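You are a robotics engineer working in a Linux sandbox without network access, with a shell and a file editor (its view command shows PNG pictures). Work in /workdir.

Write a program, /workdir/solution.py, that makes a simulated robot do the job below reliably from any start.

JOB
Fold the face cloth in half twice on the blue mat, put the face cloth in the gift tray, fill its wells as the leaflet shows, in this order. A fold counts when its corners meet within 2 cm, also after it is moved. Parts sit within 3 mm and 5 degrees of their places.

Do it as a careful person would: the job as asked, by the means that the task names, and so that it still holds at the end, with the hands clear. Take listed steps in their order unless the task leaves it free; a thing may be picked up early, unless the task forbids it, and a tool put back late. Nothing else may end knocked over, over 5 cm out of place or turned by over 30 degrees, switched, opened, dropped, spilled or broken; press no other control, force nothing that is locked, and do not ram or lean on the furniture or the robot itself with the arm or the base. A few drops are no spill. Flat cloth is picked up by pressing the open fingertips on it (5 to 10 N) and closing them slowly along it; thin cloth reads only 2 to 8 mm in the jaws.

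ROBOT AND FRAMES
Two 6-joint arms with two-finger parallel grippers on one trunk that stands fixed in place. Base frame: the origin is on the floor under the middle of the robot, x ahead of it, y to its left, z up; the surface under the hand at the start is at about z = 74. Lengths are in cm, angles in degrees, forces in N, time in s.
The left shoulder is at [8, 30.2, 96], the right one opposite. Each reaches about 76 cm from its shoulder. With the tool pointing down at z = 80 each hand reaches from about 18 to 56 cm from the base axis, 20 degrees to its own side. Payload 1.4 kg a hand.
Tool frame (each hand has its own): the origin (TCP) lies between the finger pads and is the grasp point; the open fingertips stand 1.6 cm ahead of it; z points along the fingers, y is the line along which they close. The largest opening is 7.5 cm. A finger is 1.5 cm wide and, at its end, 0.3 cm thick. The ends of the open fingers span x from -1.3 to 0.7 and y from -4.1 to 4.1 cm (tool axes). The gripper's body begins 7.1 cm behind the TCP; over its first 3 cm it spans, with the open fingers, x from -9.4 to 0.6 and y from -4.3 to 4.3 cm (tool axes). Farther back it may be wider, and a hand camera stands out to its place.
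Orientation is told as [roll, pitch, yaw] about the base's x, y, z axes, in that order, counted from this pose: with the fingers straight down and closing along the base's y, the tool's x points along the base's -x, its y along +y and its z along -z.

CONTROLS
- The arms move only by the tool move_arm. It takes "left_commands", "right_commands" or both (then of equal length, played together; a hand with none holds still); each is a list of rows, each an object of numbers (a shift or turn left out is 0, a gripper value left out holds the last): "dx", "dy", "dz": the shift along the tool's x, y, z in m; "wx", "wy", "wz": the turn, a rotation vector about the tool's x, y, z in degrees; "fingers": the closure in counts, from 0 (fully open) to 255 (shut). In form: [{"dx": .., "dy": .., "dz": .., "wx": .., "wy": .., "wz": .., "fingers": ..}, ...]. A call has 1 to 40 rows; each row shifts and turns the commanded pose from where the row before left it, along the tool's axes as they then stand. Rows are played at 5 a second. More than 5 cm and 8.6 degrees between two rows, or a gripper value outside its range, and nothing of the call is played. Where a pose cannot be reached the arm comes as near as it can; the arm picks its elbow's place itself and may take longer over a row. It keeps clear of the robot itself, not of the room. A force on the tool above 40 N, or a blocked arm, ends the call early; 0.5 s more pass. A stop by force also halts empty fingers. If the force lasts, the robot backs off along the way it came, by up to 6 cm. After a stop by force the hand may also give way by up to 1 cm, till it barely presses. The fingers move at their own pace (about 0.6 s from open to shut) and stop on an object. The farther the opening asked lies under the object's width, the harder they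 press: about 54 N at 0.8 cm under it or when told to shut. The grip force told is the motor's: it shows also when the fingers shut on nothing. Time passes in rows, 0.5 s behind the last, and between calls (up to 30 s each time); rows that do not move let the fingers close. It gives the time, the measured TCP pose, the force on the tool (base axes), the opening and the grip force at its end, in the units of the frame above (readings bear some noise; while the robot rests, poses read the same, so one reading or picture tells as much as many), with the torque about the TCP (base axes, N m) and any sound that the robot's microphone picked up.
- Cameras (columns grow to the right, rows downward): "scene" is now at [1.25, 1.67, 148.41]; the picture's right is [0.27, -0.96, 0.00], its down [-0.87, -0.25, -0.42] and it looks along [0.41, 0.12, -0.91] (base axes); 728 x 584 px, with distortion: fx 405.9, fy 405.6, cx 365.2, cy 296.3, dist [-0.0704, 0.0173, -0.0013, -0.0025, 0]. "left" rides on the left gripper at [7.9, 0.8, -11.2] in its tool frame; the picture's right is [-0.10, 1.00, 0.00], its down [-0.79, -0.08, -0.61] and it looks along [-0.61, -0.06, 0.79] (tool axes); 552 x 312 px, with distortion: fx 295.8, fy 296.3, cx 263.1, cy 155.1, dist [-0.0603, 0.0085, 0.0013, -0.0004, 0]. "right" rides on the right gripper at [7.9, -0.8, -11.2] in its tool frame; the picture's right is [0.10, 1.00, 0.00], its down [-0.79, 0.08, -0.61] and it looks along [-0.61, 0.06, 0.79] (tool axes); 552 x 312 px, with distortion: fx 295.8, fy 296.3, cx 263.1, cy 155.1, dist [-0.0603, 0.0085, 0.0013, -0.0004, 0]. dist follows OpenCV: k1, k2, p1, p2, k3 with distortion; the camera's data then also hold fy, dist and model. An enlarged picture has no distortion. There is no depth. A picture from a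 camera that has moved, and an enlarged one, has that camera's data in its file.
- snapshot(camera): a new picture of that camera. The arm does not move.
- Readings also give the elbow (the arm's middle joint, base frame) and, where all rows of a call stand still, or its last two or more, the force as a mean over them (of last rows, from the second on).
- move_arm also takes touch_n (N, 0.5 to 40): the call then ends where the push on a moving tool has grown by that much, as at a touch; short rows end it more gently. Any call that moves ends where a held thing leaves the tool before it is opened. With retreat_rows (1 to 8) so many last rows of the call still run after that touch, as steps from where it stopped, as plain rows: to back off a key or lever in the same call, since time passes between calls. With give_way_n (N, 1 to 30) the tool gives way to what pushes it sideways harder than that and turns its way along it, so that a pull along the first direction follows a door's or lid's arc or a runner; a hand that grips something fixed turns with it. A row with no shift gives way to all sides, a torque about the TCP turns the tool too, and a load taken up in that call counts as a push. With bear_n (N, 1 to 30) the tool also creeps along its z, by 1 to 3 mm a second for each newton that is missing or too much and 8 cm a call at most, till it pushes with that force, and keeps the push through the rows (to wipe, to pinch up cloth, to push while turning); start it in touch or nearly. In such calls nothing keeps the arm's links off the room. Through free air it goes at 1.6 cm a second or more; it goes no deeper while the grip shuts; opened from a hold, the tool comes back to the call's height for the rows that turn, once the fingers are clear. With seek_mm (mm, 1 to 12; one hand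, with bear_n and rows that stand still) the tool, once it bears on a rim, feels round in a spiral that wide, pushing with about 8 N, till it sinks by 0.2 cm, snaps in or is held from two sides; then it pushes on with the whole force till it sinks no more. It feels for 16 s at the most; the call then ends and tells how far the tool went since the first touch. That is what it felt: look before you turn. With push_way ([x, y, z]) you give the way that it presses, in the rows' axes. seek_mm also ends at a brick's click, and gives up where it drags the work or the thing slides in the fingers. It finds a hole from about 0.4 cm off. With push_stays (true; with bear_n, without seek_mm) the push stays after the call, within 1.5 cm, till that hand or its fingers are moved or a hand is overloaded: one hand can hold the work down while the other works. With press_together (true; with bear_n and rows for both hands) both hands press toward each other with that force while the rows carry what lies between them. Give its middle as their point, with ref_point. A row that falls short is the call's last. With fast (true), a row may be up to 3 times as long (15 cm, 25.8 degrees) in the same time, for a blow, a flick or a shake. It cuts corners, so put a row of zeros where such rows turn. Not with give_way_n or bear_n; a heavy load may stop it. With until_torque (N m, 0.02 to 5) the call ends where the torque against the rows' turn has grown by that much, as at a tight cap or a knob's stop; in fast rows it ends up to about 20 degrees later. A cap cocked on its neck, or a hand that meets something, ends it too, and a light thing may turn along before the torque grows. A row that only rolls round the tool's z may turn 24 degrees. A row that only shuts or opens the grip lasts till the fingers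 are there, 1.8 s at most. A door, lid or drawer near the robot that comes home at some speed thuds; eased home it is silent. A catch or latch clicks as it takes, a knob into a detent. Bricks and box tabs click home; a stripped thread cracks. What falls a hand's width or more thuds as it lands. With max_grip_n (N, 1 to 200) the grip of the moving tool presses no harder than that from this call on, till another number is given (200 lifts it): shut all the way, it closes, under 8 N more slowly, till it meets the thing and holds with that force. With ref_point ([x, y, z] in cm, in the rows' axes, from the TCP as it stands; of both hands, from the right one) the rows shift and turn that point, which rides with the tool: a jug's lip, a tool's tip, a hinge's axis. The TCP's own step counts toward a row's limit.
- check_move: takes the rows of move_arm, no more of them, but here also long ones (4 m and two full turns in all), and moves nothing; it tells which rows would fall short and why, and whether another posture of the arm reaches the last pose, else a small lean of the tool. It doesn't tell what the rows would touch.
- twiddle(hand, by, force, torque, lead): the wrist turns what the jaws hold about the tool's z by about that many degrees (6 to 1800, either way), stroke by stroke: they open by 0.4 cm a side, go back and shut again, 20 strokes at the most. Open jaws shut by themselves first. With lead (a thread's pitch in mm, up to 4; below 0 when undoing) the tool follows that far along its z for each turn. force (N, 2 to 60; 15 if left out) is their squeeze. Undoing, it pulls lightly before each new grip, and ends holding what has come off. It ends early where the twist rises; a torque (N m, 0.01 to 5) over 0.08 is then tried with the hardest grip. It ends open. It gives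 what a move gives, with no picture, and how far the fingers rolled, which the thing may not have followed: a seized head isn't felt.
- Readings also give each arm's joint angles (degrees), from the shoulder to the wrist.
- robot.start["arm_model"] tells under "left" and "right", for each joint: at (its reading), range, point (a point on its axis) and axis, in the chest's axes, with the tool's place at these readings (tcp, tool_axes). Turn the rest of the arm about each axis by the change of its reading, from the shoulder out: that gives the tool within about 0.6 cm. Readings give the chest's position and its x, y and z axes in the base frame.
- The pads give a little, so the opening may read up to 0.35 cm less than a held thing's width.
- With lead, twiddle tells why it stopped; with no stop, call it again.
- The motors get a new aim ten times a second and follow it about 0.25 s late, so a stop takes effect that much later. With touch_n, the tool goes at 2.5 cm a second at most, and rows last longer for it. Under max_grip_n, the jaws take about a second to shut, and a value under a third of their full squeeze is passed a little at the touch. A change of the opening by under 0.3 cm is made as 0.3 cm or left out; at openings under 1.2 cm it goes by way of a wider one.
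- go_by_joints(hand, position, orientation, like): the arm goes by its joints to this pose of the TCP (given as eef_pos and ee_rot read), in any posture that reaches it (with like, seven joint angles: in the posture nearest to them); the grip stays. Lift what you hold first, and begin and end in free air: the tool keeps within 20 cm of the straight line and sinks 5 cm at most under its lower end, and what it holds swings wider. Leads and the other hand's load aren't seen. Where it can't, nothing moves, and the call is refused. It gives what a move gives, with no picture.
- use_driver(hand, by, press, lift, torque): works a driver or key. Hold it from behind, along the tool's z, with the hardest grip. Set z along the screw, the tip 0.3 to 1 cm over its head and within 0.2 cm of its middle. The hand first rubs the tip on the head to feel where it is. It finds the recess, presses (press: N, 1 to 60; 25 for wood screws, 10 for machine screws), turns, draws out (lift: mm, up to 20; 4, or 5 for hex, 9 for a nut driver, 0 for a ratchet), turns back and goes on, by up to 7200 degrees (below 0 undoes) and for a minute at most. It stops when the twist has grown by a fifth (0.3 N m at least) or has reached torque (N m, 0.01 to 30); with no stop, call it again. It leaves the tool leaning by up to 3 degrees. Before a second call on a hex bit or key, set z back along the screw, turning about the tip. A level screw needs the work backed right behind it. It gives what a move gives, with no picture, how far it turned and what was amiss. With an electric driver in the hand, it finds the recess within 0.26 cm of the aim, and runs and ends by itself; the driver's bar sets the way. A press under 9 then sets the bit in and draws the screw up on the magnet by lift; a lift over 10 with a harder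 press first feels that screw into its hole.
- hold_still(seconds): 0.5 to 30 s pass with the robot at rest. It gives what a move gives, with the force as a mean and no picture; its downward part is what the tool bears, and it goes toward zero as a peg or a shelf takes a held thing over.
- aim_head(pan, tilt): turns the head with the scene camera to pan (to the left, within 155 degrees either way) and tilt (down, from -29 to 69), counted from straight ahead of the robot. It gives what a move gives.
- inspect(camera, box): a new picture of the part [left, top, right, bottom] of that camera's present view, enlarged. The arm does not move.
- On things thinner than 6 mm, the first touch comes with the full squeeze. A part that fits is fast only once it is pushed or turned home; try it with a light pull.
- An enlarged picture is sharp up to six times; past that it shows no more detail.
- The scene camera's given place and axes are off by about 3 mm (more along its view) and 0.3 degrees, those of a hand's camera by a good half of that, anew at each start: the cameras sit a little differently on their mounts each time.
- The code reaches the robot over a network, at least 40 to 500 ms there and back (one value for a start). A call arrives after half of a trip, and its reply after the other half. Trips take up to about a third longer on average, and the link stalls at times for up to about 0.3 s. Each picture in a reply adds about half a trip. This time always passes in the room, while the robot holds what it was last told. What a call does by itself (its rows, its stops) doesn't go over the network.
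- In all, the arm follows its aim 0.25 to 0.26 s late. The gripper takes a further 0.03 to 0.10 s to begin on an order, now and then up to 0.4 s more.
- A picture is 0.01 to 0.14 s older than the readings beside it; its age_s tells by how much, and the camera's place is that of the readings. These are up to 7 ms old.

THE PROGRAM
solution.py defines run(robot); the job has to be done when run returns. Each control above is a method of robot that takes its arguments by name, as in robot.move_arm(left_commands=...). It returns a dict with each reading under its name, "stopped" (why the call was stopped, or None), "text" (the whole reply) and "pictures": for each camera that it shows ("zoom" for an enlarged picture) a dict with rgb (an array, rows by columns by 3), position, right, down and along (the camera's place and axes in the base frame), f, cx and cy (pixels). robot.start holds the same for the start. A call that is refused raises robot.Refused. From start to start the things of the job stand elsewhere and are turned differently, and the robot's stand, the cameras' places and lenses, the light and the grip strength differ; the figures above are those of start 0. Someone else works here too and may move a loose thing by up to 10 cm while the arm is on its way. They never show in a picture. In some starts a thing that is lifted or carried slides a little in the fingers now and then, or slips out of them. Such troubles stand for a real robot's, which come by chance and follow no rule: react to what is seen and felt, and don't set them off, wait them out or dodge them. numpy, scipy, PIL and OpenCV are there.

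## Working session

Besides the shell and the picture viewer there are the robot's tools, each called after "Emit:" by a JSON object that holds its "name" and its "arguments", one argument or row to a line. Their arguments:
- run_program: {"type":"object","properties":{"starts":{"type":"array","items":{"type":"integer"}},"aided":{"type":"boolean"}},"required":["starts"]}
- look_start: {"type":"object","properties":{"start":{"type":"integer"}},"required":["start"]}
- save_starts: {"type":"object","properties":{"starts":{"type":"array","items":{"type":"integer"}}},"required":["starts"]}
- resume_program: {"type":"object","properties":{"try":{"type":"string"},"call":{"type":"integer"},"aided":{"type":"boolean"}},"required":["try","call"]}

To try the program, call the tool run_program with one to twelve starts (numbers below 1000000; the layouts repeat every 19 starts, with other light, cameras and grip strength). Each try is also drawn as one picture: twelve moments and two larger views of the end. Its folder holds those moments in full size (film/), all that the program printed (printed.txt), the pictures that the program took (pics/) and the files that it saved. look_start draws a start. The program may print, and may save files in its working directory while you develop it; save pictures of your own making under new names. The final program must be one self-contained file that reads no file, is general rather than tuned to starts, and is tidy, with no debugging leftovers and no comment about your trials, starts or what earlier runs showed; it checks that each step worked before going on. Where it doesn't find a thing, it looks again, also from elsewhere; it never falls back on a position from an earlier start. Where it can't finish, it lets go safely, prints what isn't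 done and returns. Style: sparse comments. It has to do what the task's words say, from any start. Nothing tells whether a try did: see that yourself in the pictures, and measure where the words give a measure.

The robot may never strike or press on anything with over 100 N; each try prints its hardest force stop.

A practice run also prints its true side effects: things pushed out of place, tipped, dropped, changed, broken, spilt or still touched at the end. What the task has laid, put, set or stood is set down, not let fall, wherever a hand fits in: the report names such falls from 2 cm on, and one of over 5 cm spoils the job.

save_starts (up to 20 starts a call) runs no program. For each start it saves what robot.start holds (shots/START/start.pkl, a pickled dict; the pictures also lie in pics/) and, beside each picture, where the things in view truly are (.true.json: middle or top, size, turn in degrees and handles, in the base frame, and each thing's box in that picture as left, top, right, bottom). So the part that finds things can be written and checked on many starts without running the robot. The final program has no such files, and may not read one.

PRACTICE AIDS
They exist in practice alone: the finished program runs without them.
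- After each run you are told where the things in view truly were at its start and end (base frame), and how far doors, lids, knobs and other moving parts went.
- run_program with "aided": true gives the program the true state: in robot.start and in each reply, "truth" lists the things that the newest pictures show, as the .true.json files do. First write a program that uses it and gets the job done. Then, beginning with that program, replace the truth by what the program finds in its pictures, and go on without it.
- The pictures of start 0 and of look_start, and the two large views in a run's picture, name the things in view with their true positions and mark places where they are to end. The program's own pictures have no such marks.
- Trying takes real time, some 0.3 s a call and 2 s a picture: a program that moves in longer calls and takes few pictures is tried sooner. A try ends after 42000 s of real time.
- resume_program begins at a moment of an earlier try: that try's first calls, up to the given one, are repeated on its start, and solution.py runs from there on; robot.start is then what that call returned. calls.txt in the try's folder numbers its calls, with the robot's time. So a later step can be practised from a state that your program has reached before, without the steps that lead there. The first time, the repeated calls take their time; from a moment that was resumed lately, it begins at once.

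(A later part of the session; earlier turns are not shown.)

```bash
cd /workdir; cat src/k_pack.py
```

```text
PAD = np.array([-0.3, 0.0, 0.9])
YAWS = np.arange(0.0, 360.0, 15.0)


def turns_left(R):
    """By how many quarter turns a good with these axes is from standing upright."""
    return int(round(1 - R[2, 2]))


class Grip:
    """The fingers on a good that lies level with these axes; p and R are the good's pose in the tool's axes."""

    def __init__(self, good, axes, yaw, lean):
        self.good, self.yaw, self.lean = good, yaw, lean
        self.R = grip_axes(yaw, lean).T @ axes
        self.p = PAD - self.R[:, 2] * good.handle * (turns_left(axes) < 2)
        self.width = good.extent(self.R[1])
        self.opening = min(self.width + 1.8, 7.5)
        self.cost = abs(lean - 10) / 100 + self.width / 20

    @property
    def points(self):
        return self.good.corners @ self.R.T + self.p

    def tool(self, p, R):
        """The tool's pose when the good has this one."""
        R = R @ self.R.T
        return p - R @ self.p, R

    def leans(self):
        """The leans at which the good can be set down, each with its axes there at no yaw."""
        leans = [lean for lean in self.lean + np.array([0, -90, 90]) if abs(lean) < 65]
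        return [(lean, self.good.levelled(grip_axes(0, lean) @ self.R)) for lean in leans]


def grips_on(good, axes):
    upright = abs(axes[2, 2]) > 0.9
    yaws = YAWS if good.round and upright else heading(axes[:, 0 if upright else 2]) + 90 * np.arange(4)
    grips = [Grip(good, axes, yaw, lean) for yaw in yaws for lean in (range(-20, 41, 10) if upright else range(-45, 51, 5))]
    return [grip for grip in grips if grip.width < 6.8 and (good.name != 'brush' or abs(grip.R[1, 2]) < 0.5 or not upright)]


class Planner:
    """Chooses a good's next move: into its well, or to a spot on the mat from which it gets nearer to that."""
    ENOUGH = 0.25

    def __init__(self, worker, good):
        self.worker, self.room, self.good, self.known = worker, worker.room, good, {}
        spots = at(grid(np.arange(max(26, worker.mat_front + 6), 49, 3.0), np.arange(-12, 46, 3.0)), MAT_Z)
        gaps = self.room.gap(spots[:, None], but=[good.name], far=9.0)
        costs = dist(spots[:, :2], (34, 8)) / 40 - gaps / 6
        chosen = np.argsort(costs)[:36]
        chosen = chosen[gaps[chosen] > min(5.5, gaps.max() - 0.5)]
        self.spots, self.costs = spots[chosen], (costs[chosen] - costs.min()) / 2

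    def ease(self, hand, p, R, opening, back):
        return np.minimum(*(self.room.ease(hand, q, R, opening, [self.good.name]) for q in (p, p + back))).clip(max=1.0)

    def at_pick(self, hand, grips, found):
        p, R = map(np.array, zip(*(grip.tool(found.p, found.R) for grip in grips)))
        ease = np.zeros(len(grips))
        for opening in {grip.opening for grip in grips}:
            some = np.array([grip.opening == opening for grip in grips])
            ease[some] = self.ease(hand, p[some] + UP * 0.2, R[some], opening, -Packer.HOVER * R[some, :, 2])
        return ease - abs(R[:, 2, 1]) / 2

    def on_mat(self, hand, grip, lean, axes):
        """For each spot and yaw of the tool, how well the good is set down or picked up there."""
        height = self.good.extent(axes[2]) / 2 - (grip_axes(0, lean) @ grip.p)[2]
        key = hand, lean, round(height, 1)
            p, R = np.repeat(self.spots + UP * height, len(YAWS), 0), np.tile(grip_axes(YAWS, lean), (len(self.spots), 1, 1))
            self.known[key] = self.ease(hand, p + UP * 0.2, R, 7.0, -Packer.HOVER * R[..., 2]).reshape(-1, len(YAWS))

    def at_well(self, hand, grip):
        """How well the good goes into its well in this grip, and its best axes there."""
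        seat, axes = self.worker.seated(self.good), grip.leans()[0][1]
        yaws = YAWS if self.good.round else heading(seat.R[:, 0]) - heading(axes[:, 0]) + np.array([0, 180])
        key = hand, grip.lean, grip.width, self.good.round or round(yaws[0]) % 360
            p, R = grip.tool(seat.p, turn(UP, yaws) @ axes)
            ease = np.minimum(self.ease(hand, p + UP * 0.7, R, grip.width + 0.8, 3.5 * UP) + 0.3, hand.margin(p, R) / 8)
            self.known[key] = ease.clip(max=1.0) + np.minimum(hand.margin(p, R), 40) / 400 - 0.1
        return self.known[key].max(), turn(UP, yaws[self.known[key].argmax()]) @ axes

    def onward(self, axes):
        """For each spot and each turn of the good there, how well its next step forward can be done."""
        key = tuple((axes[:, 2] if self.good.round else axes.ravel()).round().astype(int))
            best = np.full((len(self.spots), len(YAWS)), -1.0)
            for hand, grip in product(self.worker.hands, grips_on(self.good, axes)):
                goals = [self.on_mat(hand, grip, *down).max() for down in grip.leans() if turns_left(down[1]) < turns_left(axes)]
                goal = self.at_well(hand, grip)[0] if turns_left(axes) == 0 else max(goals, default=0)
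                if goal > 0:
                    here = np.roll(self.on_mat(hand, grip, grip.lean, axes), -round(grip.yaw / 15), 1)
                    best = np.maximum(best, np.minimum(here, goal) - grip.cost / 2)
            self.known[key] = best

    def moves(self, hand, grip, pick, direct):
        """Where the good can go in this grip: value, fit, hand, grip, place and axes; no place means its well."""
        turns = turns_left(grip.leans()[0][1])
        if direct and turns == 0:
            ease, axes = self.at_well(hand, grip)
            fit = min(pick, ease)
            yield fit + 0.1 * (pick + ease) + 3 * (fit > 2 * self.ENOUGH) - grip.cost, fit, hand, grip, None, axes
        for lean, axes in grip.leans():
            if turns_left(axes) <= turns:
                fit = np.minimum(pick, self.on_mat(hand, grip, lean, axes))
                value = fit + np.minimum(self.onward(axes), 0.8) - self.costs[:, None] - abs(wrap(YAWS - grip.yaw)) / 900 - grip.cost - 1
                value += (fit > self.ENOUGH) * (turns - turns_left(axes)) * 1.5
                i, j = np.unravel_index(value.argmax(), value.shape)
                yield value[i, j], fit[i, j], hand, grip, self.spots[i] + UP * self.good.extent(axes[2]) / 2, turn(UP, YAWS[j]) @ axes

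    def choose(self, moves):
        moves = [move for move in moves if move[1] > 0.05]
        if not moves:
            raise Mishap('the %s is out of reach' % self.good.name)
        self.best = max(moves, key=lambda move: move[0])
        return self.best[2:]

    def plan(self, found):
        level = self.good.levelled(found.R)
        grips, flat = grips_on(self.good, level), tilt_of(found.R @ level.T) < 6
        return self.choose(move for hand in self.worker.hands for grip, pick in zip(grips, self.at_pick(hand, grips, found))
                           if pick > 0 for move in self.moves(hand, grip, pick, flat))


class Packer:
    """Takes the goods to their wells."""
    HOVER, SQUEEZE = 6.0, 30
    ASIDE = {'left': (15, 30, 88.5), 'right': (-25, 30, 88.5)}
    DEPTH = Tray.FOAM - Tray.FLOOR
    FEELERS = ((0, 0), (0.25, 0), (0.25, 180), (0.25, 90), (0.25, -90), (0.5, 0), (0.5, 180))
    FINE = (0.2, 0.15, 0.12, 0.1, 0.08, 0.06, 0.06, 0.05)

    def __init__(self, worker):
        self.worker, self.room = worker, worker.room

    def others(self, good):
        return [found.solid() for found in self.worker.found.values() if found.good is not good]

    def pick(self, hand, grip, found):
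        w = self.worker
        p, R = grip.tool(found.p, found.R)
        w.jaws([hand], grip.opening)
        w.travel(hand, p - R[:, 2] * self.HOVER, R)
        seen = found
        for back, reach, blurs in ((3.5, 0.5, (0.35, 0.3)), (1.8, 0.2, ())):
            view, before = w.snap(hand), seen
            sight = Sight(view, w.mat, found.p, w.fingers_in(view, hand))
            seen = free_fit([sight], before, np.eye(3), np.array([reach, reach, 0.05, 1, 1, 2]), blurs + self.FINE)
            self.note('pick', hand, view, seen, before)
            if seen.score < 0.5 or dist(seen.p, before.p) > 3 * reach:
                raise Mishap('the %s is not where it was' % found.good.name)
            p = grip.tool(seen.p, found.R)[0]
            w.go(hand, p - R[:, 2] * back, R, step=2)
            w.settle([hand], 0.15, 1)
        w.go(hand, p, step=1)
        w.settle([hand], 0.15, 2)
        w.jaws([hand], 0, max_grip_n=self.SQUEEZE)
        if abs(hand.opening + 0.1 - grip.width) > 0.5:
            raise Mishap('the fingers did not close on the %s' % found.good.name)
        grip.p = grip.p + hand.R.T @ (p - hand.p) * [1, 0, 1]
        hand.load = grip
        del self.room.prisms[found.good.name]

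    def note(self, *a):
        pass

    def feel(self, hand, view):
        """Finds how the good sits in the fingers."""
        w, grip = self.worker, hand.load
        held = Found(grip.good, hand.p + hand.R @ grip.p, hand.R @ grip.R)
        sight = Sight(view, w.mat, held.p, w.fingers_in(view, hand))
        seen = free_fit([sight], held, hand.R, np.array([0.15, 0.08, 0.25, 0.2, 0.4, 0.3]), self.FINE)
        slid = free_fit([sight], held, hand.R, np.array([0.5, 0.1, 0.6, 0.5, 8, 0.7]), (0.35, 0.3) + self.FINE)
        seen = slid if slid.score > seen.score + 0.08 else seen
        self.note('feel', hand, view, seen, held)
        grip.p, grip.R = hand.R.T @ (seen.p - hand.p), hand.R.T @ seen.R
        return seen

    def bear(self, hand, force, rows, **options):
        self.worker.stay(hand, rows, bear_n=force, push_way=(hand.R.T @ -UP).tolist(), **options)

    def release(self, hand, spare):
        w, width = self.worker, hand.load.width
        w.jaws([hand], min(width + spare, 7.5))
        hand.load = None
        hand.resync()
        w.go(hand, hand.p - unit(hand.R[:, 2] - UP) * self.HOVER, step=2)

    def set_down(self, hand, p, R):
        w, grip = self.worker, hand.load
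        w.travel(hand, *grip.tool(p + UP * 1.5, R))
        self.feel(hand, w.snap(hand))
        w.go(hand, *grip.tool(p + UP * 0.4, R), step=1)
        w.settle([hand], 0.2, 1)
        self.bear(hand, 4, 6)
        found = Found(grip.good, at(hand.p + hand.R @ grip.p, p[2]), R)
        self.release(hand, 1.8)
        w.place(found)

    def sight_well(self, hand, R):
        """Brings the good over its well; gives the tool's pose with the good seated, as the hand's camera sees both."""
        w, grip = self.worker, hand.load
        seat, drift = w.seated(grip.good).p, np.zeros(6)
        w.travel(hand, *grip.tool(seat + UP * (self.DEPTH + 2.8), R))
        for prior, height in (((0.6, 0.4), 1.4), ((0.25, 0.15), 0.6)):
            view = w.snap(hand)
            held = self.feel(hand, view)
            hidden = w.fingers_in(view, hand, [held.solid()]) | cover(view.shifted(drift), self.others(grip.good) + w.cloth_solid(), 5)
            placed = place_camera(view.shifted(drift), w.tray, hidden, prior)
            if placed is None:
                raise Mishap('the tray is not where it was')
            drift = drift + placed[0]
            back = from_rotvec(-drift[:3])
            goal = Found(grip.good, view.pos + back @ (seat - view.pos - drift[3:]), back @ R)
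            self.note('well', hand, view, goal, held)
            p, axes = grip.tool(goal.p, goal.R)
            self.lower(hand, p + UP * (self.DEPTH + height), axes)
        return p, axes

    def lower(self, hand, p, R):
        """The joints' friction acts alike only on the way down, so each correction comes from above."""
        hand.resync()
        self.worker.move({hand: [(p + UP * 0.7, R), (p, R)]}, step=0.5)

    def try_well(self, hand, p, R):
        """Lets the good down at this pose of the tool; whether it went in."""
        for _ in range(4):
            if dist(hand.p[:2], p[:2]) < 0.08 and hand.p[2] > p[2] + self.DEPTH + 0.2:
                break
            self.lower(hand, p + UP * (self.DEPTH + 0.6), R)
        self.bear(hand, 5, 8)
        self.wiggle(hand)
        return hand.p[2] < p[2] + self.DEPTH / 2

    def wiggle(self, hand, size=0.25):
        ahead, across = (size * way(heading(-hand.R[:, 0]) + angle) for angle in (0, 90))
        ring = [(hand.p + ahead * a + across * b, hand.R) for a, b in ((1, 0), (0, 0.7), (-1, 0), (0, -0.7), (1, 0), (-1, 0), (0, 0), (0, 0), (0, 0))]
        self.worker.move({hand: ring}, step=0.2, bear_n=5.0, push_way=(hand.R.T @ -UP).tolist())

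    def insert(self, hand, R):
        w, good = self.worker, hand.load.good
        p, R = self.sight_well(hand, R)
        ahead = heading(-R[:, 0])
        if not any(self.try_well(hand, p + way(ahead + angle) * shift, R) for shift, angle in self.FEELERS):
            raise Mishap('the %s did not go into its well' % good.name)
        self.release(hand, 0.8)
        w.place(w.seated(good))
        w.packed.append(good.name)

    def step(self, good, direct):
        """Makes the good's next move."""
        w = self.worker
        hand = next((hand for hand in w.hands if hand.load), None)
        if hand:
            w.find_tray()
            planner = Planner(w, good)
            _, _, p, R = planner.choose(planner.moves(hand, hand.load, 1.0, direct))
        else:
            w.survey()
            found = refit([w.sight(w.found[good.name].solid())], w.found[good.name], w.board, (0.2, 0.2, 3, 6, 6), self.FINE)
            hand, grip, p, R = Planner(w, good).plan(found)
            self.pick(hand, grip, found)
        if p is None:
            self.insert(hand, R)
        else:
            self.set_down(hand, p, R)
        w.park(hand)

    def back_off(self):
        """Gets the hands out of the way after a mishap; a good that is still held goes aside, out of the tray's sight line."""
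        w = self.worker
        for hand in w.hands:
            hand.resync()
            if hand.load and hand.opening > hand.load.width - 0.6:
                w.go(hand, hand.p + UP * 3)
                w.travel(hand, *hand.kin.pose(np.r_[self.ASIDE[hand.name], hand.kin.polar(hand.p, hand.R)[3:]]))
            elif not w.parked(hand):
                hand.load = None
                w.jaws([hand], min(7.5, hand.opening + 1.5), may_stop=True)
                w.go(hand, hand.p - unit(hand.R[:, 2] - UP) * self.HOVER, step=2, may_stop=True)
                w.park(hand)

    def pack(self, good):
        mishaps = 0
        for _ in range(14):
            try:
                self.step(good, mishaps % 3 < 2)
            except Mishap as mishap:
                print('%s; trying again' % mishap)
                mishaps += 1
                self.back_off()
            if good.name in self.worker.packed:
                return
        raise Mishap('the %s could not be got into its well' % good.name)
```

```bash
cd /workdir; cat src/a_geom.py src/b_kin.py src/c_motion.py
```

```text
import copy
from itertools import product

import cv2
import numpy as np
from scipy import ndimage as ndi
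from scipy.optimize import least_squares
from scipy.spatial.transform import Rotation

UP = np.array([0.0, 0.0, 1.0])
DOWN_POSE = np.diag([-1.0, 1.0, -1.0])


def unit(v):
    v = np.asarray(v, float)
    return v / np.maximum(np.linalg.norm(v, axis=-1, keepdims=True), 1e-9)


def dist(a, b):
    return np.linalg.norm(np.subtract(a, b), axis=-1)


def dot(a, b):
    return (a * b).sum(-1)


def wrap(angle, period=360.0):
    return (angle + period / 2) % period - period / 2


def heading(v):
    return np.degrees(np.arctan2(v[..., 1], v[..., 0]))


def way(angle):
    a = np.radians(angle)
    return np.stack([np.cos(a), np.sin(a), 0 * a], -1)


def at(xy, z):
    xy = np.asarray(xy, float)
    return np.stack(np.broadcast_arrays(xy[..., 0], xy[..., 1], z), -1)


def grid(*ranges):
    """All combinations of these values, one a row."""
    return np.stack(np.meshgrid(*ranges, indexing='ij'), -1).reshape(-1, len(ranges)).astype(float)


def apply(R, v):
    return (R @ np.asarray(v, float)[..., None])[..., 0]


def turn(axis, angle):
    return from_rotvec(unit(axis) * np.asarray(angle, float)[..., None])


def from_rotvec(v):
    v = np.radians(v)
    if v.ndim == 1:
        return cv2.Rodrigues(v)[0]
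    return Rotation.from_rotvec(v.reshape(-1, 3)).as_matrix().reshape(v.shape + (3,))


def tilt_of(R):
    return np.degrees(np.arccos(np.clip(R[..., 2, 2], -1, 1)))


def to_rotvec(R):
    return np.degrees(Rotation.from_matrix(R).as_rotvec())


def from_rpy(rpy):
    return Rotation.from_euler('xyz', rpy, degrees=True).as_matrix() @ DOWN_POSE


def to_rpy(R):
    return Rotation.from_matrix(R @ DOWN_POSE).as_euler('xyz', degrees=True)


class View:
    """A picture with its camera."""

    def __init__(self, pic):
        self.rgb = pic['rgb']
        self.pos = np.array(pic['position'], float)
        u, _, vt = np.linalg.svd(np.array([pic['right'], pic['down'], pic['along']], float).T)
        self.R = u @ vt
        self.f = np.array([pic['f'], pic.get('fy', pic['f'])], float)
        self.c = np.array([pic['cx'], pic['cy']], float)
        self.dist = np.array(pic.get('dist', np.zeros(5)), float)
        self.h, self.w = self.rgb.shape[:2]

    def _distort(self, x, y):
        k1, k2, p1, p2, k3 = self.dist
        r2 = np.minimum(x * x + y * y, 2.0)
        k = 1 + r2 * (k1 + r2 * (k2 + r2 * k3))
        return (x * k + 2 * p1 * x * y + p2 * (r2 + 2 * x * x),
                y * k + p1 * (r2 + 2 * y * y) + 2 * p2 * x * y)

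    def project(self, points):
        q = (np.asarray(points, float) - self.pos) @ self.R
        z = np.maximum(q[..., 2], 1e-3)
        x, y = q[..., 0] / z, q[..., 1] / z
        return np.stack(self._distort(x, y) if self.dist.any() else (x, y), -1) * self.f + self.c

    def holds(self, points, margin=0):
        px = self.project(points)
        ahead = (np.asarray(points, float) - self.pos) @ self.R[:, 2] > 2
        return ahead & (px >= margin).all(-1) & (px < [self.w - margin, self.h - margin]).all(-1)

    def shifted(self, x):
        """The same picture, with the camera turned by x[:3] and shifted by x[3:]."""
        view = copy.copy(self)
        view.R, view.pos = from_rotvec(x[:3]) @ self.R, self.pos + x[3:]
        return view

    def scaled(self, factor):
        view = copy.copy(self)
        view.w, view.h = round(self.w * factor), round(self.h * factor)
        view.rgb = cv2.resize(self.rgb, (view.w, view.h), interpolation=cv2.INTER_AREA)
        ratio = np.array([view.w / self.w, view.h / self.h])
        view.f, view.c = self.f * ratio, (self.c + 0.5) * ratio - 0.5
        return view

    def rays(self, px):
        n = (np.asarray(px, float) - self.c) / self.f
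        p = n.copy()
        for _ in range(6 if self.dist.any() else 0):
            p += n - np.stack(self._distort(p[..., 0], p[..., 1]), -1)
        return np.concatenate([p, np.ones_like(p[..., :1])], -1) @ self.R.T

    def on_level(self, px, z):
        d = self.rays(px)
        return self.pos + d * ((z - self.pos[2]) / np.minimum(d[..., 2], -1e-3))[..., None]


class Kinematics:
    """Closed-form joint angles of one arm, with the link sizes taken from the robot's arm model."""

    def __init__(self, model, chest):
        pts = np.array(model['point'], float) + chest
        axes = np.array(model['axis'], float)
        q = np.array(model['at'], float)
        tcp = np.array(model['tcp'], float) + chest
        tool = np.array(model['tool_axes'], float).T
        self.limits = np.array(model['range'], float)[[0, 1, 3, 4, 5, 6]]
        self.sign = np.sign(axes[0][2])
        self.base = at(pts[0], pts[1][2])
        self.offset = dist(pts[1], self.base)
        self.upper, self.fore = dist(pts[1], pts[3]), dist(pts[3], pts[4])
        fore = pts[4] - pts[3]
        self.crook = q[1] + q[3] - np.degrees(np.arctan2(fore @ way(self.sign * q[0]), fore[2]))
        wrist = pts[5] + axes[5] * ((pts[6] - pts[5]) @ axes[5])
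        self.link = dist(wrist, pts[4])
        self.wrist = tool.T @ (wrist - tcp)

    def chain(self, p, R):
        """Each joint's angle, point and axis, for one pose of the tool or many."""
        def ray(angle):
            return out * np.sin(angle)[..., None] + UP * np.cos(angle)[..., None]
        wrist, z = p + R @ self.wrist, R[..., 2]
        az = heading(wrist - self.base)
        out, side = way(az), way(az + 90)
        pitch = np.arctan2(dot(z, out), z[..., 2]) % (2 * np.pi)
        shoulder, knuckle = self.base + self.offset * out, wrist - self.link * ray(pitch)
        span = knuckle - shoulder
        bend = np.arccos(np.clip((dot(span, span) - self.upper ** 2 - self.fore ** 2) / (2 * self.upper * self.fore), -1, 1))
        lift = np.arctan2(dot(span, out), span[..., 2]) - np.arctan2(np.sin(bend), self.upper / self.fore + np.cos(bend))
        across = unit(side - z * dot(side, z)[..., None])
        roll = np.arctan2(dot(np.cross(across, R[..., 1]), z), dot(across, R[..., 1]))
        angles = np.degrees(np.stack([self.sign * np.radians(az), lift, bend, pitch - lift - bend,
                                      -self.sign * np.arcsin(np.clip(dot(z, side), -1, 1)), self.sign * roll], -1))
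        points = [self.base, shoulder, shoulder + self.upper * ray(lift), knuckle, wrist, wrist]
        return angles + [0, 0, self.crook, -self.crook, 90, 0], points, [UP, side, side, side, np.cross(across, z), z]

    def margin(self, p, R):
        """How far, in degrees, the nearest joint is from its end; below zero when out of reach."""
        q, points, _ = self.chain(p, R)
        room = np.minimum(q - self.limits[:, 0], self.limits[:, 1] - q).min(-1)
        return np.minimum(room, 6.0 * (self.upper + self.fore - 0.6 - dist(points[1], points[3])))

    def within_reach(self, p, R):
        """The nearest pose that leaves the joints a little room."""
        x = np.zeros(6)
        for _ in range(6):
            tries = x + 0.05 * np.eye(7)[:, 1:]
            room = self.margin(p + tries[:, :3], from_rotvec(4 * tries[:, 3:]) @ R)
            if room[0] > 1.5:
                break
            slope = (room[1:] - room[0]) / 0.05
            x += slope * (1.6 - room[0]) / (slope @ slope + 1)
        return p + x[:3], from_rotvec(4 * x[3:]) @ R

    def polar(self, p, R):
        az = heading(p - self.base)
        z = turn(UP, -az) @ R[:, 2]
        swing = unit(np.cross(-UP, z)) * np.degrees(np.arccos(np.clip(-z[2], -1, 1)))
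        twist = heading(from_rotvec(-swing) @ turn(UP, -az) @ -R[:, 0])
        return np.array([az, dist(p[:2], self.base[:2]), p[2], twist, *swing[:2]])

    def pose(self, polar):
        az, r, z, twist = np.moveaxis(np.asarray(polar, float)[..., :4], -1, 0)
        swing = from_rotvec(at(np.asarray(polar)[..., 4:], 0))
        return at(self.base + way(az) * r[..., None], z), turn(UP, az) @ swing @ turn(UP, twist) @ DOWN_POSE

    def arc(self, start, goal, count):
        """Poses on a swing round the arm's base, on which no joint passes its end."""
        return self.pose(np.linspace(self.polar(*start), self.polar(*goal), count + 1)[1:])


def grip_axes(yaw, lean=0.0, tip=0.0):
    """Fingers down, turned by yaw; lean swings them along the pads, tip across them."""
    return turn(UP, yaw) @ turn([0, -1, 0], lean) @ turn([1, 0, 0], tip) @ DOWN_POSE


def tipped(yaw, lean, toward, tip):
    """As grip_axes, with the fingers swung by tip toward that heading."""
    return turn(way(toward - 90), tip) @ grip_axes(yaw, lean)


class Mishap(Exception):
    """A step did not work."""


class Hand:
    """One arm. Its joints read with constant errors, which are learnt from its camera's pictures of the tray."""
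    # Joint offsets, turn and shift of the arm's base, turn and shift of the camera's mount.
    FAULT_SPREAD = np.array([0.6, 0.6, 0.7, 2.5, 2.5, 3.0] + [0.3] * 3 + [0.5] * 3 + [0.2] * 6)
    PLAY = np.array([0.25] * 3 + [0.1] * 3)

    def __init__(self, name, start):
        self.name, self.side = name, 1 if name == 'left' else -1
        self.kin = Kinematics(start['arm_model'][name], np.array(start['chest position'], float))
        self.fault, self.looks, self.load = np.zeros(18), [], None
        self.read(start)
        self.resync()
        self.width = self.opening

    def read(self, reply):
        self.reading = np.array(reply[self.name + '_eef_pos'], float), from_rpy(reply[self.name + '_ee_rot'])
        self.opening, self.grip = float(reply[self.name + '_opening']), float(reply[self.name + '_gripper_force'])
        self.p, self.R = self.true(*self.reading, self.fault)

    def resync(self):
        self.order, self.aim = self.reading, (self.p, self.R)

    def true(self, p, R, fault):
        """Where the tool truly is when it is read at this pose."""
        _, points, axes = self.kin.chain(p, R)
        spins = [axis * offset for axis, offset in zip(axes, fault)]
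        for point, spin in zip(points[::-1] + [at((40, 0), MAT_Z)], spins[::-1] + [fault[6:9]]):
            Q = from_rotvec(spin)
            p, R = point + apply(Q, p - point), Q @ R
        return p + fault[9:12], R

    def told(self, p, R, rounds=4):
        """The pose to ask for, to get the tool truly to this one."""
        q, Q = p, R
        for _ in range(rounds):
            a, A = self.true(q, Q, self.fault)
            q, Q = q + p - a, R @ A.swapaxes(-1, -2) @ Q
        return q, Q

    def margin(self, p, R):
        return self.kin.margin(*self.told(p, R, 1))

    def camera(self, mount, reading, fault):
        p, R = self.true(*reading, fault)
        return p + R @ (mount[0] + fault[15:]), R @ from_rotvec(fault[12:15]) @ mount[1]

    def learn(self, view, covariance):
        """Takes in a picture whose camera has been put in its true place."""
        def misses(fault):
            found = [fault / self.FAULT_SPREAD]
            for view, weight in self.looks:
                p, R = self.camera(view.mount, view.reading, fault)
                found.append(weight @ np.r_[to_rotvec(R @ view.R.T), p - view.pos])
            return np.concatenate(found)
        self.looks.append((view, np.linalg.cholesky(np.linalg.inv(covariance + np.diag(self.PLAY ** 2))).T))
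        self.fault = least_squares(misses, self.fault, loss='soft_l1', f_scale=2, diff_step=1e-4, max_nfev=8).x
        self.p, self.R = self.true(*self.reading, self.fault)
        self.aim = self.true(*self.order, self.fault)

    def rows_to(self, order, count, width):
        (start, axes), rows = self.order, []
        whole = to_rotvec(axes.T @ order[1])
        for share in np.arange(1, count + 1) / count:
            p, R = self.order
            q, Q = self.kin.within_reach(start + (order[0] - start) * share, axes @ from_rotvec(whole * share))
            shift, spin = R.T @ (q - p), to_rotvec(R.T @ Q)
            shift, spin = (v * min(1, most / (np.linalg.norm(v) + 1e-9)) for v, most in ((shift, 4.95), (spin, 8.5)))
            rows.append(dict(zip(('dx', 'dy', 'dz', 'wx', 'wy', 'wz'), np.r_[(shift / 100).round(5), spin.round(2)].tolist())))
            if width != self.width:
                rows[-1]['fingers'] = counts(self.width + (width - self.width) * share)
            self.order = p + R @ shift, R @ from_rotvec(spin)
        self.width = width
        return rows


def counts(width):
    return int(round(255 * (1 - np.clip(width, 0, 7.5) / 7.5)))


class Body:
    """The robot's calls, in true poses."""

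    def __init__(self, robot):
        self.robot = robot
        self.hands = self.left, self.right = Hand('left', robot.start), Hand('right', robot.start)

    def note(self, reply):
        for hand in self.hands:
            if hand.name + '_eef_pos' in reply:
                hand.read(reply)
        return reply

    def play(self, rows, may_stop=False, **options):
        for first in range(0, max(map(len, rows.values())), 40):
            commands = {hand.name + '_commands': some[first:first + 40] for hand, some in rows.items()}
            reply = self.note(self.robot.move_arm(**commands, **options))
            stop = reply['stopped'] or next((key for key in reply if 'out of reach' in key), None)
            if stop or 'bear_n' in options:
                for hand in rows:
                    hand.resync()
            if stop and not may_stop:
                raise Mishap(stop)
            if stop:
                return stop

    def move(self, paths, step=4.3, spin=7.5, **options):
        """Straight lines through {hand: [(place, axes), ...]}, the hands in step; a third entry is the opening."""
        rows = {hand: [] for hand in paths}
        for goals in zip(*paths.values()):
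            orders = [hand.told(np.asarray(goal[0], float), goal[1]) for hand, goal in zip(paths, goals)]
            count = max(max(dist(p, hand.order[0]) / step, np.linalg.norm(to_rotvec(hand.order[1].T @ R)) / spin)
                        for hand, (p, R) in zip(paths, orders))
            for hand, goal, order in zip(paths, goals, orders):
                rows[hand] += hand.rows_to(order, max(1, int(np.ceil(count))), goal[2] if len(goal) > 2 else hand.width)
                hand.aim = np.asarray(goal[0], float), goal[1]
        return self.play(rows, **options)

    def go(self, hand, p, R=None, **options):
        return self.move({hand: [(p, hand.aim[1] if R is None else R)]}, **options)

    def stay(self, hand, count, **options):
        return self.play({hand: [{'dx': 0.0}] * count}, **options)

    def jaws(self, hands, width, **options):
        for hand in hands:
            hand.width = width
        return self.play({hand: [{'fingers': counts(width)}] for hand in hands}, **options)

    def settle(self, hands, within=0.12, rounds=3):
        """Makes up for what the soft joints leave the tools short of their aims."""
        aims = {hand: [hand.aim] for hand in hands}
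        for _ in range(rounds):
            if all(dist(hand.p, hand.aim[0]) < within for hand in hands):
                break
            for hand in hands:
                hand.resync()
            self.move(aims)

    def snap(self, hand=None):
        camera = hand.name if hand else 'scene'
        view = View(self.note(self.robot.snapshot(camera=camera))['pictures'][camera])
        if hand:
            p, R = view.reading = hand.reading
            view.mount = R.T @ (view.pos - p), R.T @ view.R
            view.pos, view.R = hand.camera(view.mount, view.reading, hand.fault)
        return view

    def zoom(self, view, points, pad=6):
        px = view.project(np.reshape(points, (-1, 3)))
        lo = np.clip(px.min(0) - pad, 0, [view.w - 20, view.h - 20])
        hi = np.clip(px.max(0) + pad, lo + 19, [view.w - 1, view.h - 1])
        box = [int(lo[0]), int(lo[1]), int(hi[0]), int(hi[1])]
        return View(self.note(self.robot.inspect(camera='scene', box=box))['pictures']['zoom'])
```

```bash
cd /workdir; cat src/d_wood.py src/e_colour.py
```

```text
MAT_Z = 74.0
WOOD, LIGHT = np.eye(2)


def rectangle(half, centre=(0, 0)):
    return np.array([[-1, -1], [1, -1], [1, 1], [-1, 1]]) * np.array(half, float) + centre


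def circle(radius, centre=(0, 0), n=24):
    a = np.linspace(0, 2 * np.pi, n, endpoint=False)
    return np.c_[np.cos(a), np.sin(a)] * radius + centre


def along(polygon, gap=0.6):
    """Points on an anticlockwise polygon's sides, with the outward normals."""
    points, normals = [], []
    for a, b in zip(polygon, np.roll(polygon, -1, 0)):
        n = max(1, int(dist(a, b) / gap))
        points.append(a + (b - a) * ((np.arange(n) + 0.5) / n)[:, None])
        normals.append(np.tile(unit([b[1] - a[1], a[0] - b[0]]), (n, 1)))
    return np.vstack(points), np.vstack(normals)


def outside_by(polygon, points):
    """How far points lie outside an anticlockwise convex polygon; below zero within."""
    sides = np.roll(polygon, -1, 0) - polygon
    sides = sides / np.maximum(np.linalg.norm(sides, axis=1), 1e-9)[:, None]
    d = np.asarray(points, float)[..., None, :2] - polygon
    return (d[..., 0] * sides[:, 1] - d[..., 1] * sides[:, 0]).max(-1)


def sample(image, px):
    px = np.asarray(px, np.float32)
    flat = px.reshape(-1, px.shape[-2], 2)
    out = cv2.remap(image, flat[..., 0], flat[..., 1], cv2.INTER_LINEAR, borderMode=cv2.BORDER_REPLICATE)
    return out.reshape(px.shape[:-1] + image.shape[2:])


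class Wooden:
    """A wooden thing on the mat, known by the edges where its wood ends."""

    def __init__(self, pose):
        self.pose = np.array(pose, float)

    def world(self, points, pose=None):
        x, y, yaw = self.pose if pose is None else pose
        return np.asarray(points, float) @ turn(UP, yaw).T + [x, y, MAT_Z]

    def local(self, points):
        return (np.asarray(points, float) - [*self.pose[:2], MAT_Z]) @ turn(UP, self.pose[2])

    def footprint(self):
        return self.world(np.c_[self.OUTLINE, np.zeros(4)])[:, :2]

    def box(self):
        return np.vstack([self.world(np.c_[self.OUTLINE, np.full(4, z)]) for z in (0, self.HEIGHT)])

    def edges(self, eye):
        """The edges seen from eye, in own axes: points, the way in which the tone falls, and which tone that is."""
        p, n = along(self.OUTLINE, self.GAP)
        return at(p, self.HEIGHT), at(n, 0), np.tile(WOOD, (len(p), 1))

    def tones(self, view, blur):
        """Two pictures: one in which this wood is lighter than what borders on it, and the plain lightness."""
        r, b = view.rgb[..., 0].astype(np.float32), view.rgb[..., 2].astype(np.float32)
        both = cv2.GaussianBlur(np.dstack([r - self.BLUE * b, 0.35 * (r + b)]), (0, 0), blur)
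        return both / (cv2.GaussianBlur(r + b, (0, 0), 4 + 2 * blur)[..., None] + 40)


class Board(Wooden):
    OUTLINE, HEIGHT, GAP, BLUE = rectangle((9.5, 13.5)), 0.9, 0.4, 0.3


class Tray(Wooden):
    """x points from the cloth's compartment to the wells."""
    OUTLINE, HEIGHT, GAP, BLUE = rectangle((16.5, 10.0)), 2.8, 0.8, 1.0
    FLOOR, FOAM = 0.52, 1.68
    COMPARTMENT = np.array([-6.5, 0.0, FLOOR])
    INLAY = rectangle((6.25, 9.5), (9.75, 0))
    WELLS = {'tin': circle(2.45, (12.72, 0.2)), 'fizzer': circle(2.05, (12.72, -6.11)),
             'bottle': circle(1.75, (12.72, 6.22)), 'brush': rectangle((1.45, 3.75), (6.6, -4.6)),
             'soap': rectangle((1.35, 3.35), (6.6, 4.8))}

    def well(self, name):
        return self.world(at(self.WELLS[name].mean(0), self.FLOOR))

    def solids(self):
        walls = [rectangle((16.5, 0.3), (0, 9.7 * s)) for s in (-1, 1)] + [rectangle((0.3, 10), (u, 0)) for u in (-16.2, 3.2, 16.2)]
        parts = [at(wall, self.HEIGHT) for wall in walls] + [at(self.INLAY, self.FOAM), at(self.OUTLINE, self.FLOOR)]
        return [self.world(part) for part in parts]

    def edges(self, eye):
        def depth_in(hole, points, z):
            """How far inside the hole the sight lines to these points cross that level."""
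            return -outside_by(hole, eye[:2] + (points[:, :2] - eye[:2]) * (z - eye[2]) / (points[:, 2:] - eye[2]))

        def add(p, n, tone, seen):
            found.append((p[seen], at(n, 0)[seen], np.tile(tone, (seen.sum(), 1))))
        found = [super().edges(eye)]
        p, n, _ = found[0]
        add(at(p, 0), n, WOOD, dot(eye - p, n) > 0.2 * eye[2])
        p, n = along(self.INLAY)
        brim = at(p, self.HEIGHT)
        depth = depth_in(self.INLAY, brim, self.FOAM)
        add(brim, -n, WOOD, depth > 0.03)
        add(brim, -n, LIGHT, depth < -0.12)
        for well in self.WELLS.values():
            p, n = along(well, 0.35)
            floor, rim = at(p, self.FLOOR), at(p, self.FOAM)
            clear, depth = depth_in(self.INLAY, rim, self.HEIGHT) > 0.15, depth_in(well, rim, self.FLOOR)
            add(floor, n, WOOD, (depth_in(well, floor, self.FOAM) > 0.03) & (depth_in(self.INLAY, floor, self.HEIGHT) > 0.15))
            add(rim, n, WOOD, clear & (depth > 0.03))
            add(rim, -n, LIGHT, clear & (depth < -0.2))
        return [np.vstack(part) for part in zip(*found)]


def edge_normals(view, points, outward):
    px = view.project(points)
    t = view.project(points + 0.01 * np.cross(UP, outward)) - px
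    n = np.c_[-t[:, 1], t[:, 0]] / np.maximum(np.linalg.norm(t, axis=1), 1e-9)[:, None]
    return px, n


def edge_hits(view, tones, points, outward, which, reach, hidden=None):
    """Where the edge truly is near each of its points: pixels, normals, which were found, and which are in sight."""
    px, n = edge_normals(view, points, outward)
    s = np.arange(-reach - 1, reach + 1.01, 0.5)
    fall = -np.gradient(dot(sample(tones, px[:, None] + n[:, None] * s[:, None]), which[:, None]), axis=1)
    k = (fall * (1 - 0.3 * (s / s[-1]) ** 2))[:, 1:-1].argmax(1) + 1
    a, b, c = (fall[np.arange(len(k)), k + i] for i in (-1, 0, 1))
    shift = 0.5 * (a - c) / np.minimum(a - 2 * b + c, -1e-9)
    hit = px + n * (s[k] + 0.5 * np.clip(shift, -1, 1))[:, None]
    seen = view.holds(points, 4)
    if hidden is not None:
        seen &= sample(hidden, px[None])[0] == 0
    return hit, n, seen & (b > 0.011) & (abs(shift) < 1), seen


def robust_fit(misses, x, prior, tolerance):
    """The x, of about the prior's size, with the least misses, outliers aside; its covariance; the misses left."""
    off = misses(x)
    slopes = np.stack([misses(x + step) - off for step in 0.01 * np.eye(len(x))]) / 0.01
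    for _ in range(8):
        weighted = slopes / (1 + (off / max(tolerance, 0.7)) ** 2)
        covariance = np.linalg.inv(weighted @ slopes.T + np.diag(prior ** -2.0))
        x = x - covariance @ (weighted @ off + x / prior ** 2)
        off = misses(x)
    return x, covariance, off


def search_wooden(view, kind):
    """The best pose for such a thing anywhere on the table."""
    cell, low = 0.5, np.array([5.0, -55.0])
    x, y = np.meshgrid(low[0] + cell * np.arange(160), low[1] + cell * np.arange(300), indexing='ij')
    model = kind([0, 0, 0])
    plan = sample(model.tones(view, 0.8)[..., 0].copy(), view.project(at(np.dstack([x, y]), MAT_Z + kind.HEIGHT / 2)))
    p, n, _ = model.edges(np.array([0, 0, 1e3]))
    slopes = [np.clip(-4 * np.gradient(cv2.GaussianBlur(plan, (0, 0), 1), axis=a), -0.15, 0.15) for a in (0, 1)]
    found = []
    for yaw in range(-90, 90, 3):
        R = turn(UP, yaw)
        cells = np.round((p @ R.T)[:, :2] / cell).astype(int) + 42
        score = 0
        for a in (0, 1):
            kernel = np.zeros((85, 85), np.float32)
            np.add.at(kernel, tuple(cells.T), (n @ R.T)[:, a])
            score = score + cv2.filter2D(slopes[a], -1, kernel, borderType=cv2.BORDER_CONSTANT)
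        i = np.unravel_index(score.argmax(), score.shape)
        found.append((float(score[i]), x[i], y[i], yaw))
    tries = [kind([px, py, yaw + flip]) for _, px, py, yaw in sorted(found)[-4:] for flip in (0, 180)]
    return max(tries, key=lambda thing: fit_wooden(view, thing, (5, 4, 3, 2)))


def fit_wooden(view, thing, reaches, hidden=None):
    """Moves the thing onto its edges in the picture; gives the share of those in sight that was found."""
    tones, x = thing.tones(view, 0.8), np.r_[thing.pose, 1.0]
    for reach in reaches:
        p, n, which = thing.edges(thing.local(view.pos))
        hit, normal, ok, seen = edge_hits(view, tones, thing.world(p * x[3]), n @ turn(UP, x[2]).T, which, reach, hidden)
        if ok.sum() < 20:
            return 0.0

        def misses(x):
            off = view.project(thing.world(p[ok] * x[3], x[:3])) - hit[ok]
            return np.r_[(off * normal[ok]).sum(1), 300 * (x[3] - 1)]
        x = least_squares(misses, x, loss='soft_l1' if reach > 3 else 'cauchy', max_nfev=30).x
        thing.pose = x[:3]
    return (abs(misses(x)) < 1.5).sum() / max(seen.sum(), 0.3 * len(p))


def place_camera(view, thing, hidden, prior):
    """The turn and shift, of about that size, that lay a camera's picture on the thing's edges, with their covariance."""
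    p, n, which = thing.edges(thing.local(view.pos))
    keep = view.holds(thing.world(p), -30)
    p, n, which = thing.world(p[keep]), n[keep] @ turn(UP, thing.pose[2]).T, which[keep]
    if len(p) < 30:
        return None
    rough, prior = prior[0] > 1, np.repeat(prior, 3)
    steps = np.linspace(-1.3, 1.3, 13) if rough else np.linspace(-2, 2, 9)
    tries = np.roll(np.pad(grid(steps, steps, steps), ((0, 0), (0, 3))), 0 if rough else 3, 1) * prior
    px = view.project((p - view.pos - tries[:, None, 3:]) @ from_rotvec(tries[:, :3]) + view.pos)
    soft, sharp, normal = thing.tones(view, 2.0), thing.tones(view, 0.8), edge_normals(view, p, n)[1]
    gain = dot(sample(soft, px - 4 * normal) - sample(soft, px + 4 * normal), which).clip(-0.12, 0.12)
    x = tries[(gain * (sample(hidden, px) == 0)).sum(1).argmax()]
    for reach in (12, 8) * rough + (6, 4, 3, 2):
        hit, normal, ok, seen = edge_hits(view.shifted(x), sharp, p, n, which, reach, hidden)
        x, covariance, off = robust_fit(lambda x: dot(view.shifted(x).project(p[ok]) - hit[ok], normal[ok]), x, prior, reach / 4)
    agree = (abs(off) < 1.2).sum()
    return (x, covariance) if agree > max(0.55 * seen.sum(), 60 if rough else 25) else None


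def cover(view, solids, grow=0):
    """A mask of what these convex solids hide in the picture."""
    mask = np.zeros((view.h, view.w), np.uint8)
    for solid in solids:
        depth = (solid - view.pos) @ view.R[:, 2] - 3
        front, behind = solid[depth > 0], solid[depth <= 0]
        share = depth[depth > 0, None] / (depth[depth > 0, None] - depth[depth <= 0])
        cut = front[:, None] + (behind - front[:, None]) * share[..., None]
        if len(front):
            px = view.project(np.vstack([front, cut.reshape(-1, 3)]))
            cv2.fillConvexPoly(mask, cv2.convexHull(np.round(px * 8).astype(np.int32)), 1, shift=3)
    return cv2.dilate(mask, np.ones((2 * grow + 1,) * 2, np.uint8)) if grow else mask


# Colours as log ratios to the mat's, with the range of their shading and the tolerance of their hue.
PALETTE = {
    'mat': ((0.0, 0.0, 0.0), (-0.7, 0.15), 0.06),
    'cream': ((0.74, 0.5, 0.24), (-0.75, 0.1), 0.06),
    'white': ((0.85, 0.66, 0.47), (-0.2, 0.3), 0.05),
    'wood': ((0.66, 0.3, -0.1), (-0.3, 0.15), 0.07),
    'brown': ((0.3, -0.12, -0.6), (-0.8, 0.2), 0.08),
    'amber': ((0.3, -0.7, -1.7), (-0.6, 0.3), 0.25),
    'cyan': ((0.2, 0.5, 0.5), (-0.9, 0.25), 0.09),
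    'purple': ((0.55, 0.1, 0.35), (-1.0, 0.2), 0.1),
    'black': ((-0.5, -0.66, -0.8), (-1.0, 0.3), 0.1),
}
COLOURS = list(PALETTE)


def mat_colour(view, area):
    """The colour of the bluest large part of that area of the picture."""
    px = cv2.blur(view.rgb, (5, 5))[area > 0].astype(float)
    blue = np.log((px[:, 2] + 10) / (px[:, 0] + 10))
    lo, hi = np.percentile(blue, (70, 92))
    return np.median(px[(blue >= lo) & (blue <= hi)], 0)


def exposed_like(view, mat):
    """The mat's colour at this picture's exposure."""
    px = cv2.blur(view.rgb, (5, 5))[::3, ::3].reshape(-1, 3).astype(float) + 1
    gain = px[:, 0] / mat[0]
    off = np.abs(np.log(px / np.minimum(gain[:, None] * mat + 1, 256))).max(1)
    same = (off < 0.07) & (px[:, 0] < 240) & (px[:, 0] > 30)
    return mat * np.percentile(gain[same], 60) if same.mean() > 0.02 else mat * 125 / mat[0]


def colour_shares(view, mat):
    """For each pixel, how likely each colour of the palette is."""
    levels = np.log(np.arange(48) * 255 / 47 + 8).astype(np.float32)
    table = np.stack(np.meshgrid(levels, levels, levels, indexing='ij'), -1).reshape(-1, 3)
    mat, likely = exposed_like(view, mat), []
    for ratio, (dark, light), tolerance in PALETTE.values():
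        cost = np.inf
        for shade in np.linspace(dark, light, 7):
            d = table - np.log(np.minimum(mat * np.exp(np.add(ratio, shade)), 255) + 8).astype(np.float32)
            level = d.mean(1)
            cost = np.minimum(cost, (((d - level[:, None]) ** 2).sum(1)) / tolerance ** 2 + (level / 0.15) ** 2)
        likely.append((1 + cost / 4) ** -3)
    likely = np.stack(likely, -1)
    likely /= 0.5 * (likely.max(1) + likely.sum(1))[:, None] + 0.004
    index = np.round(cv2.GaussianBlur(view.rgb, (0, 0), 0.8) * (47 / 255)).astype(int) @ [48 * 48, 48, 1]
    return dict(zip(COLOURS, np.moveaxis(likely[index], -1, 0).copy()))
```

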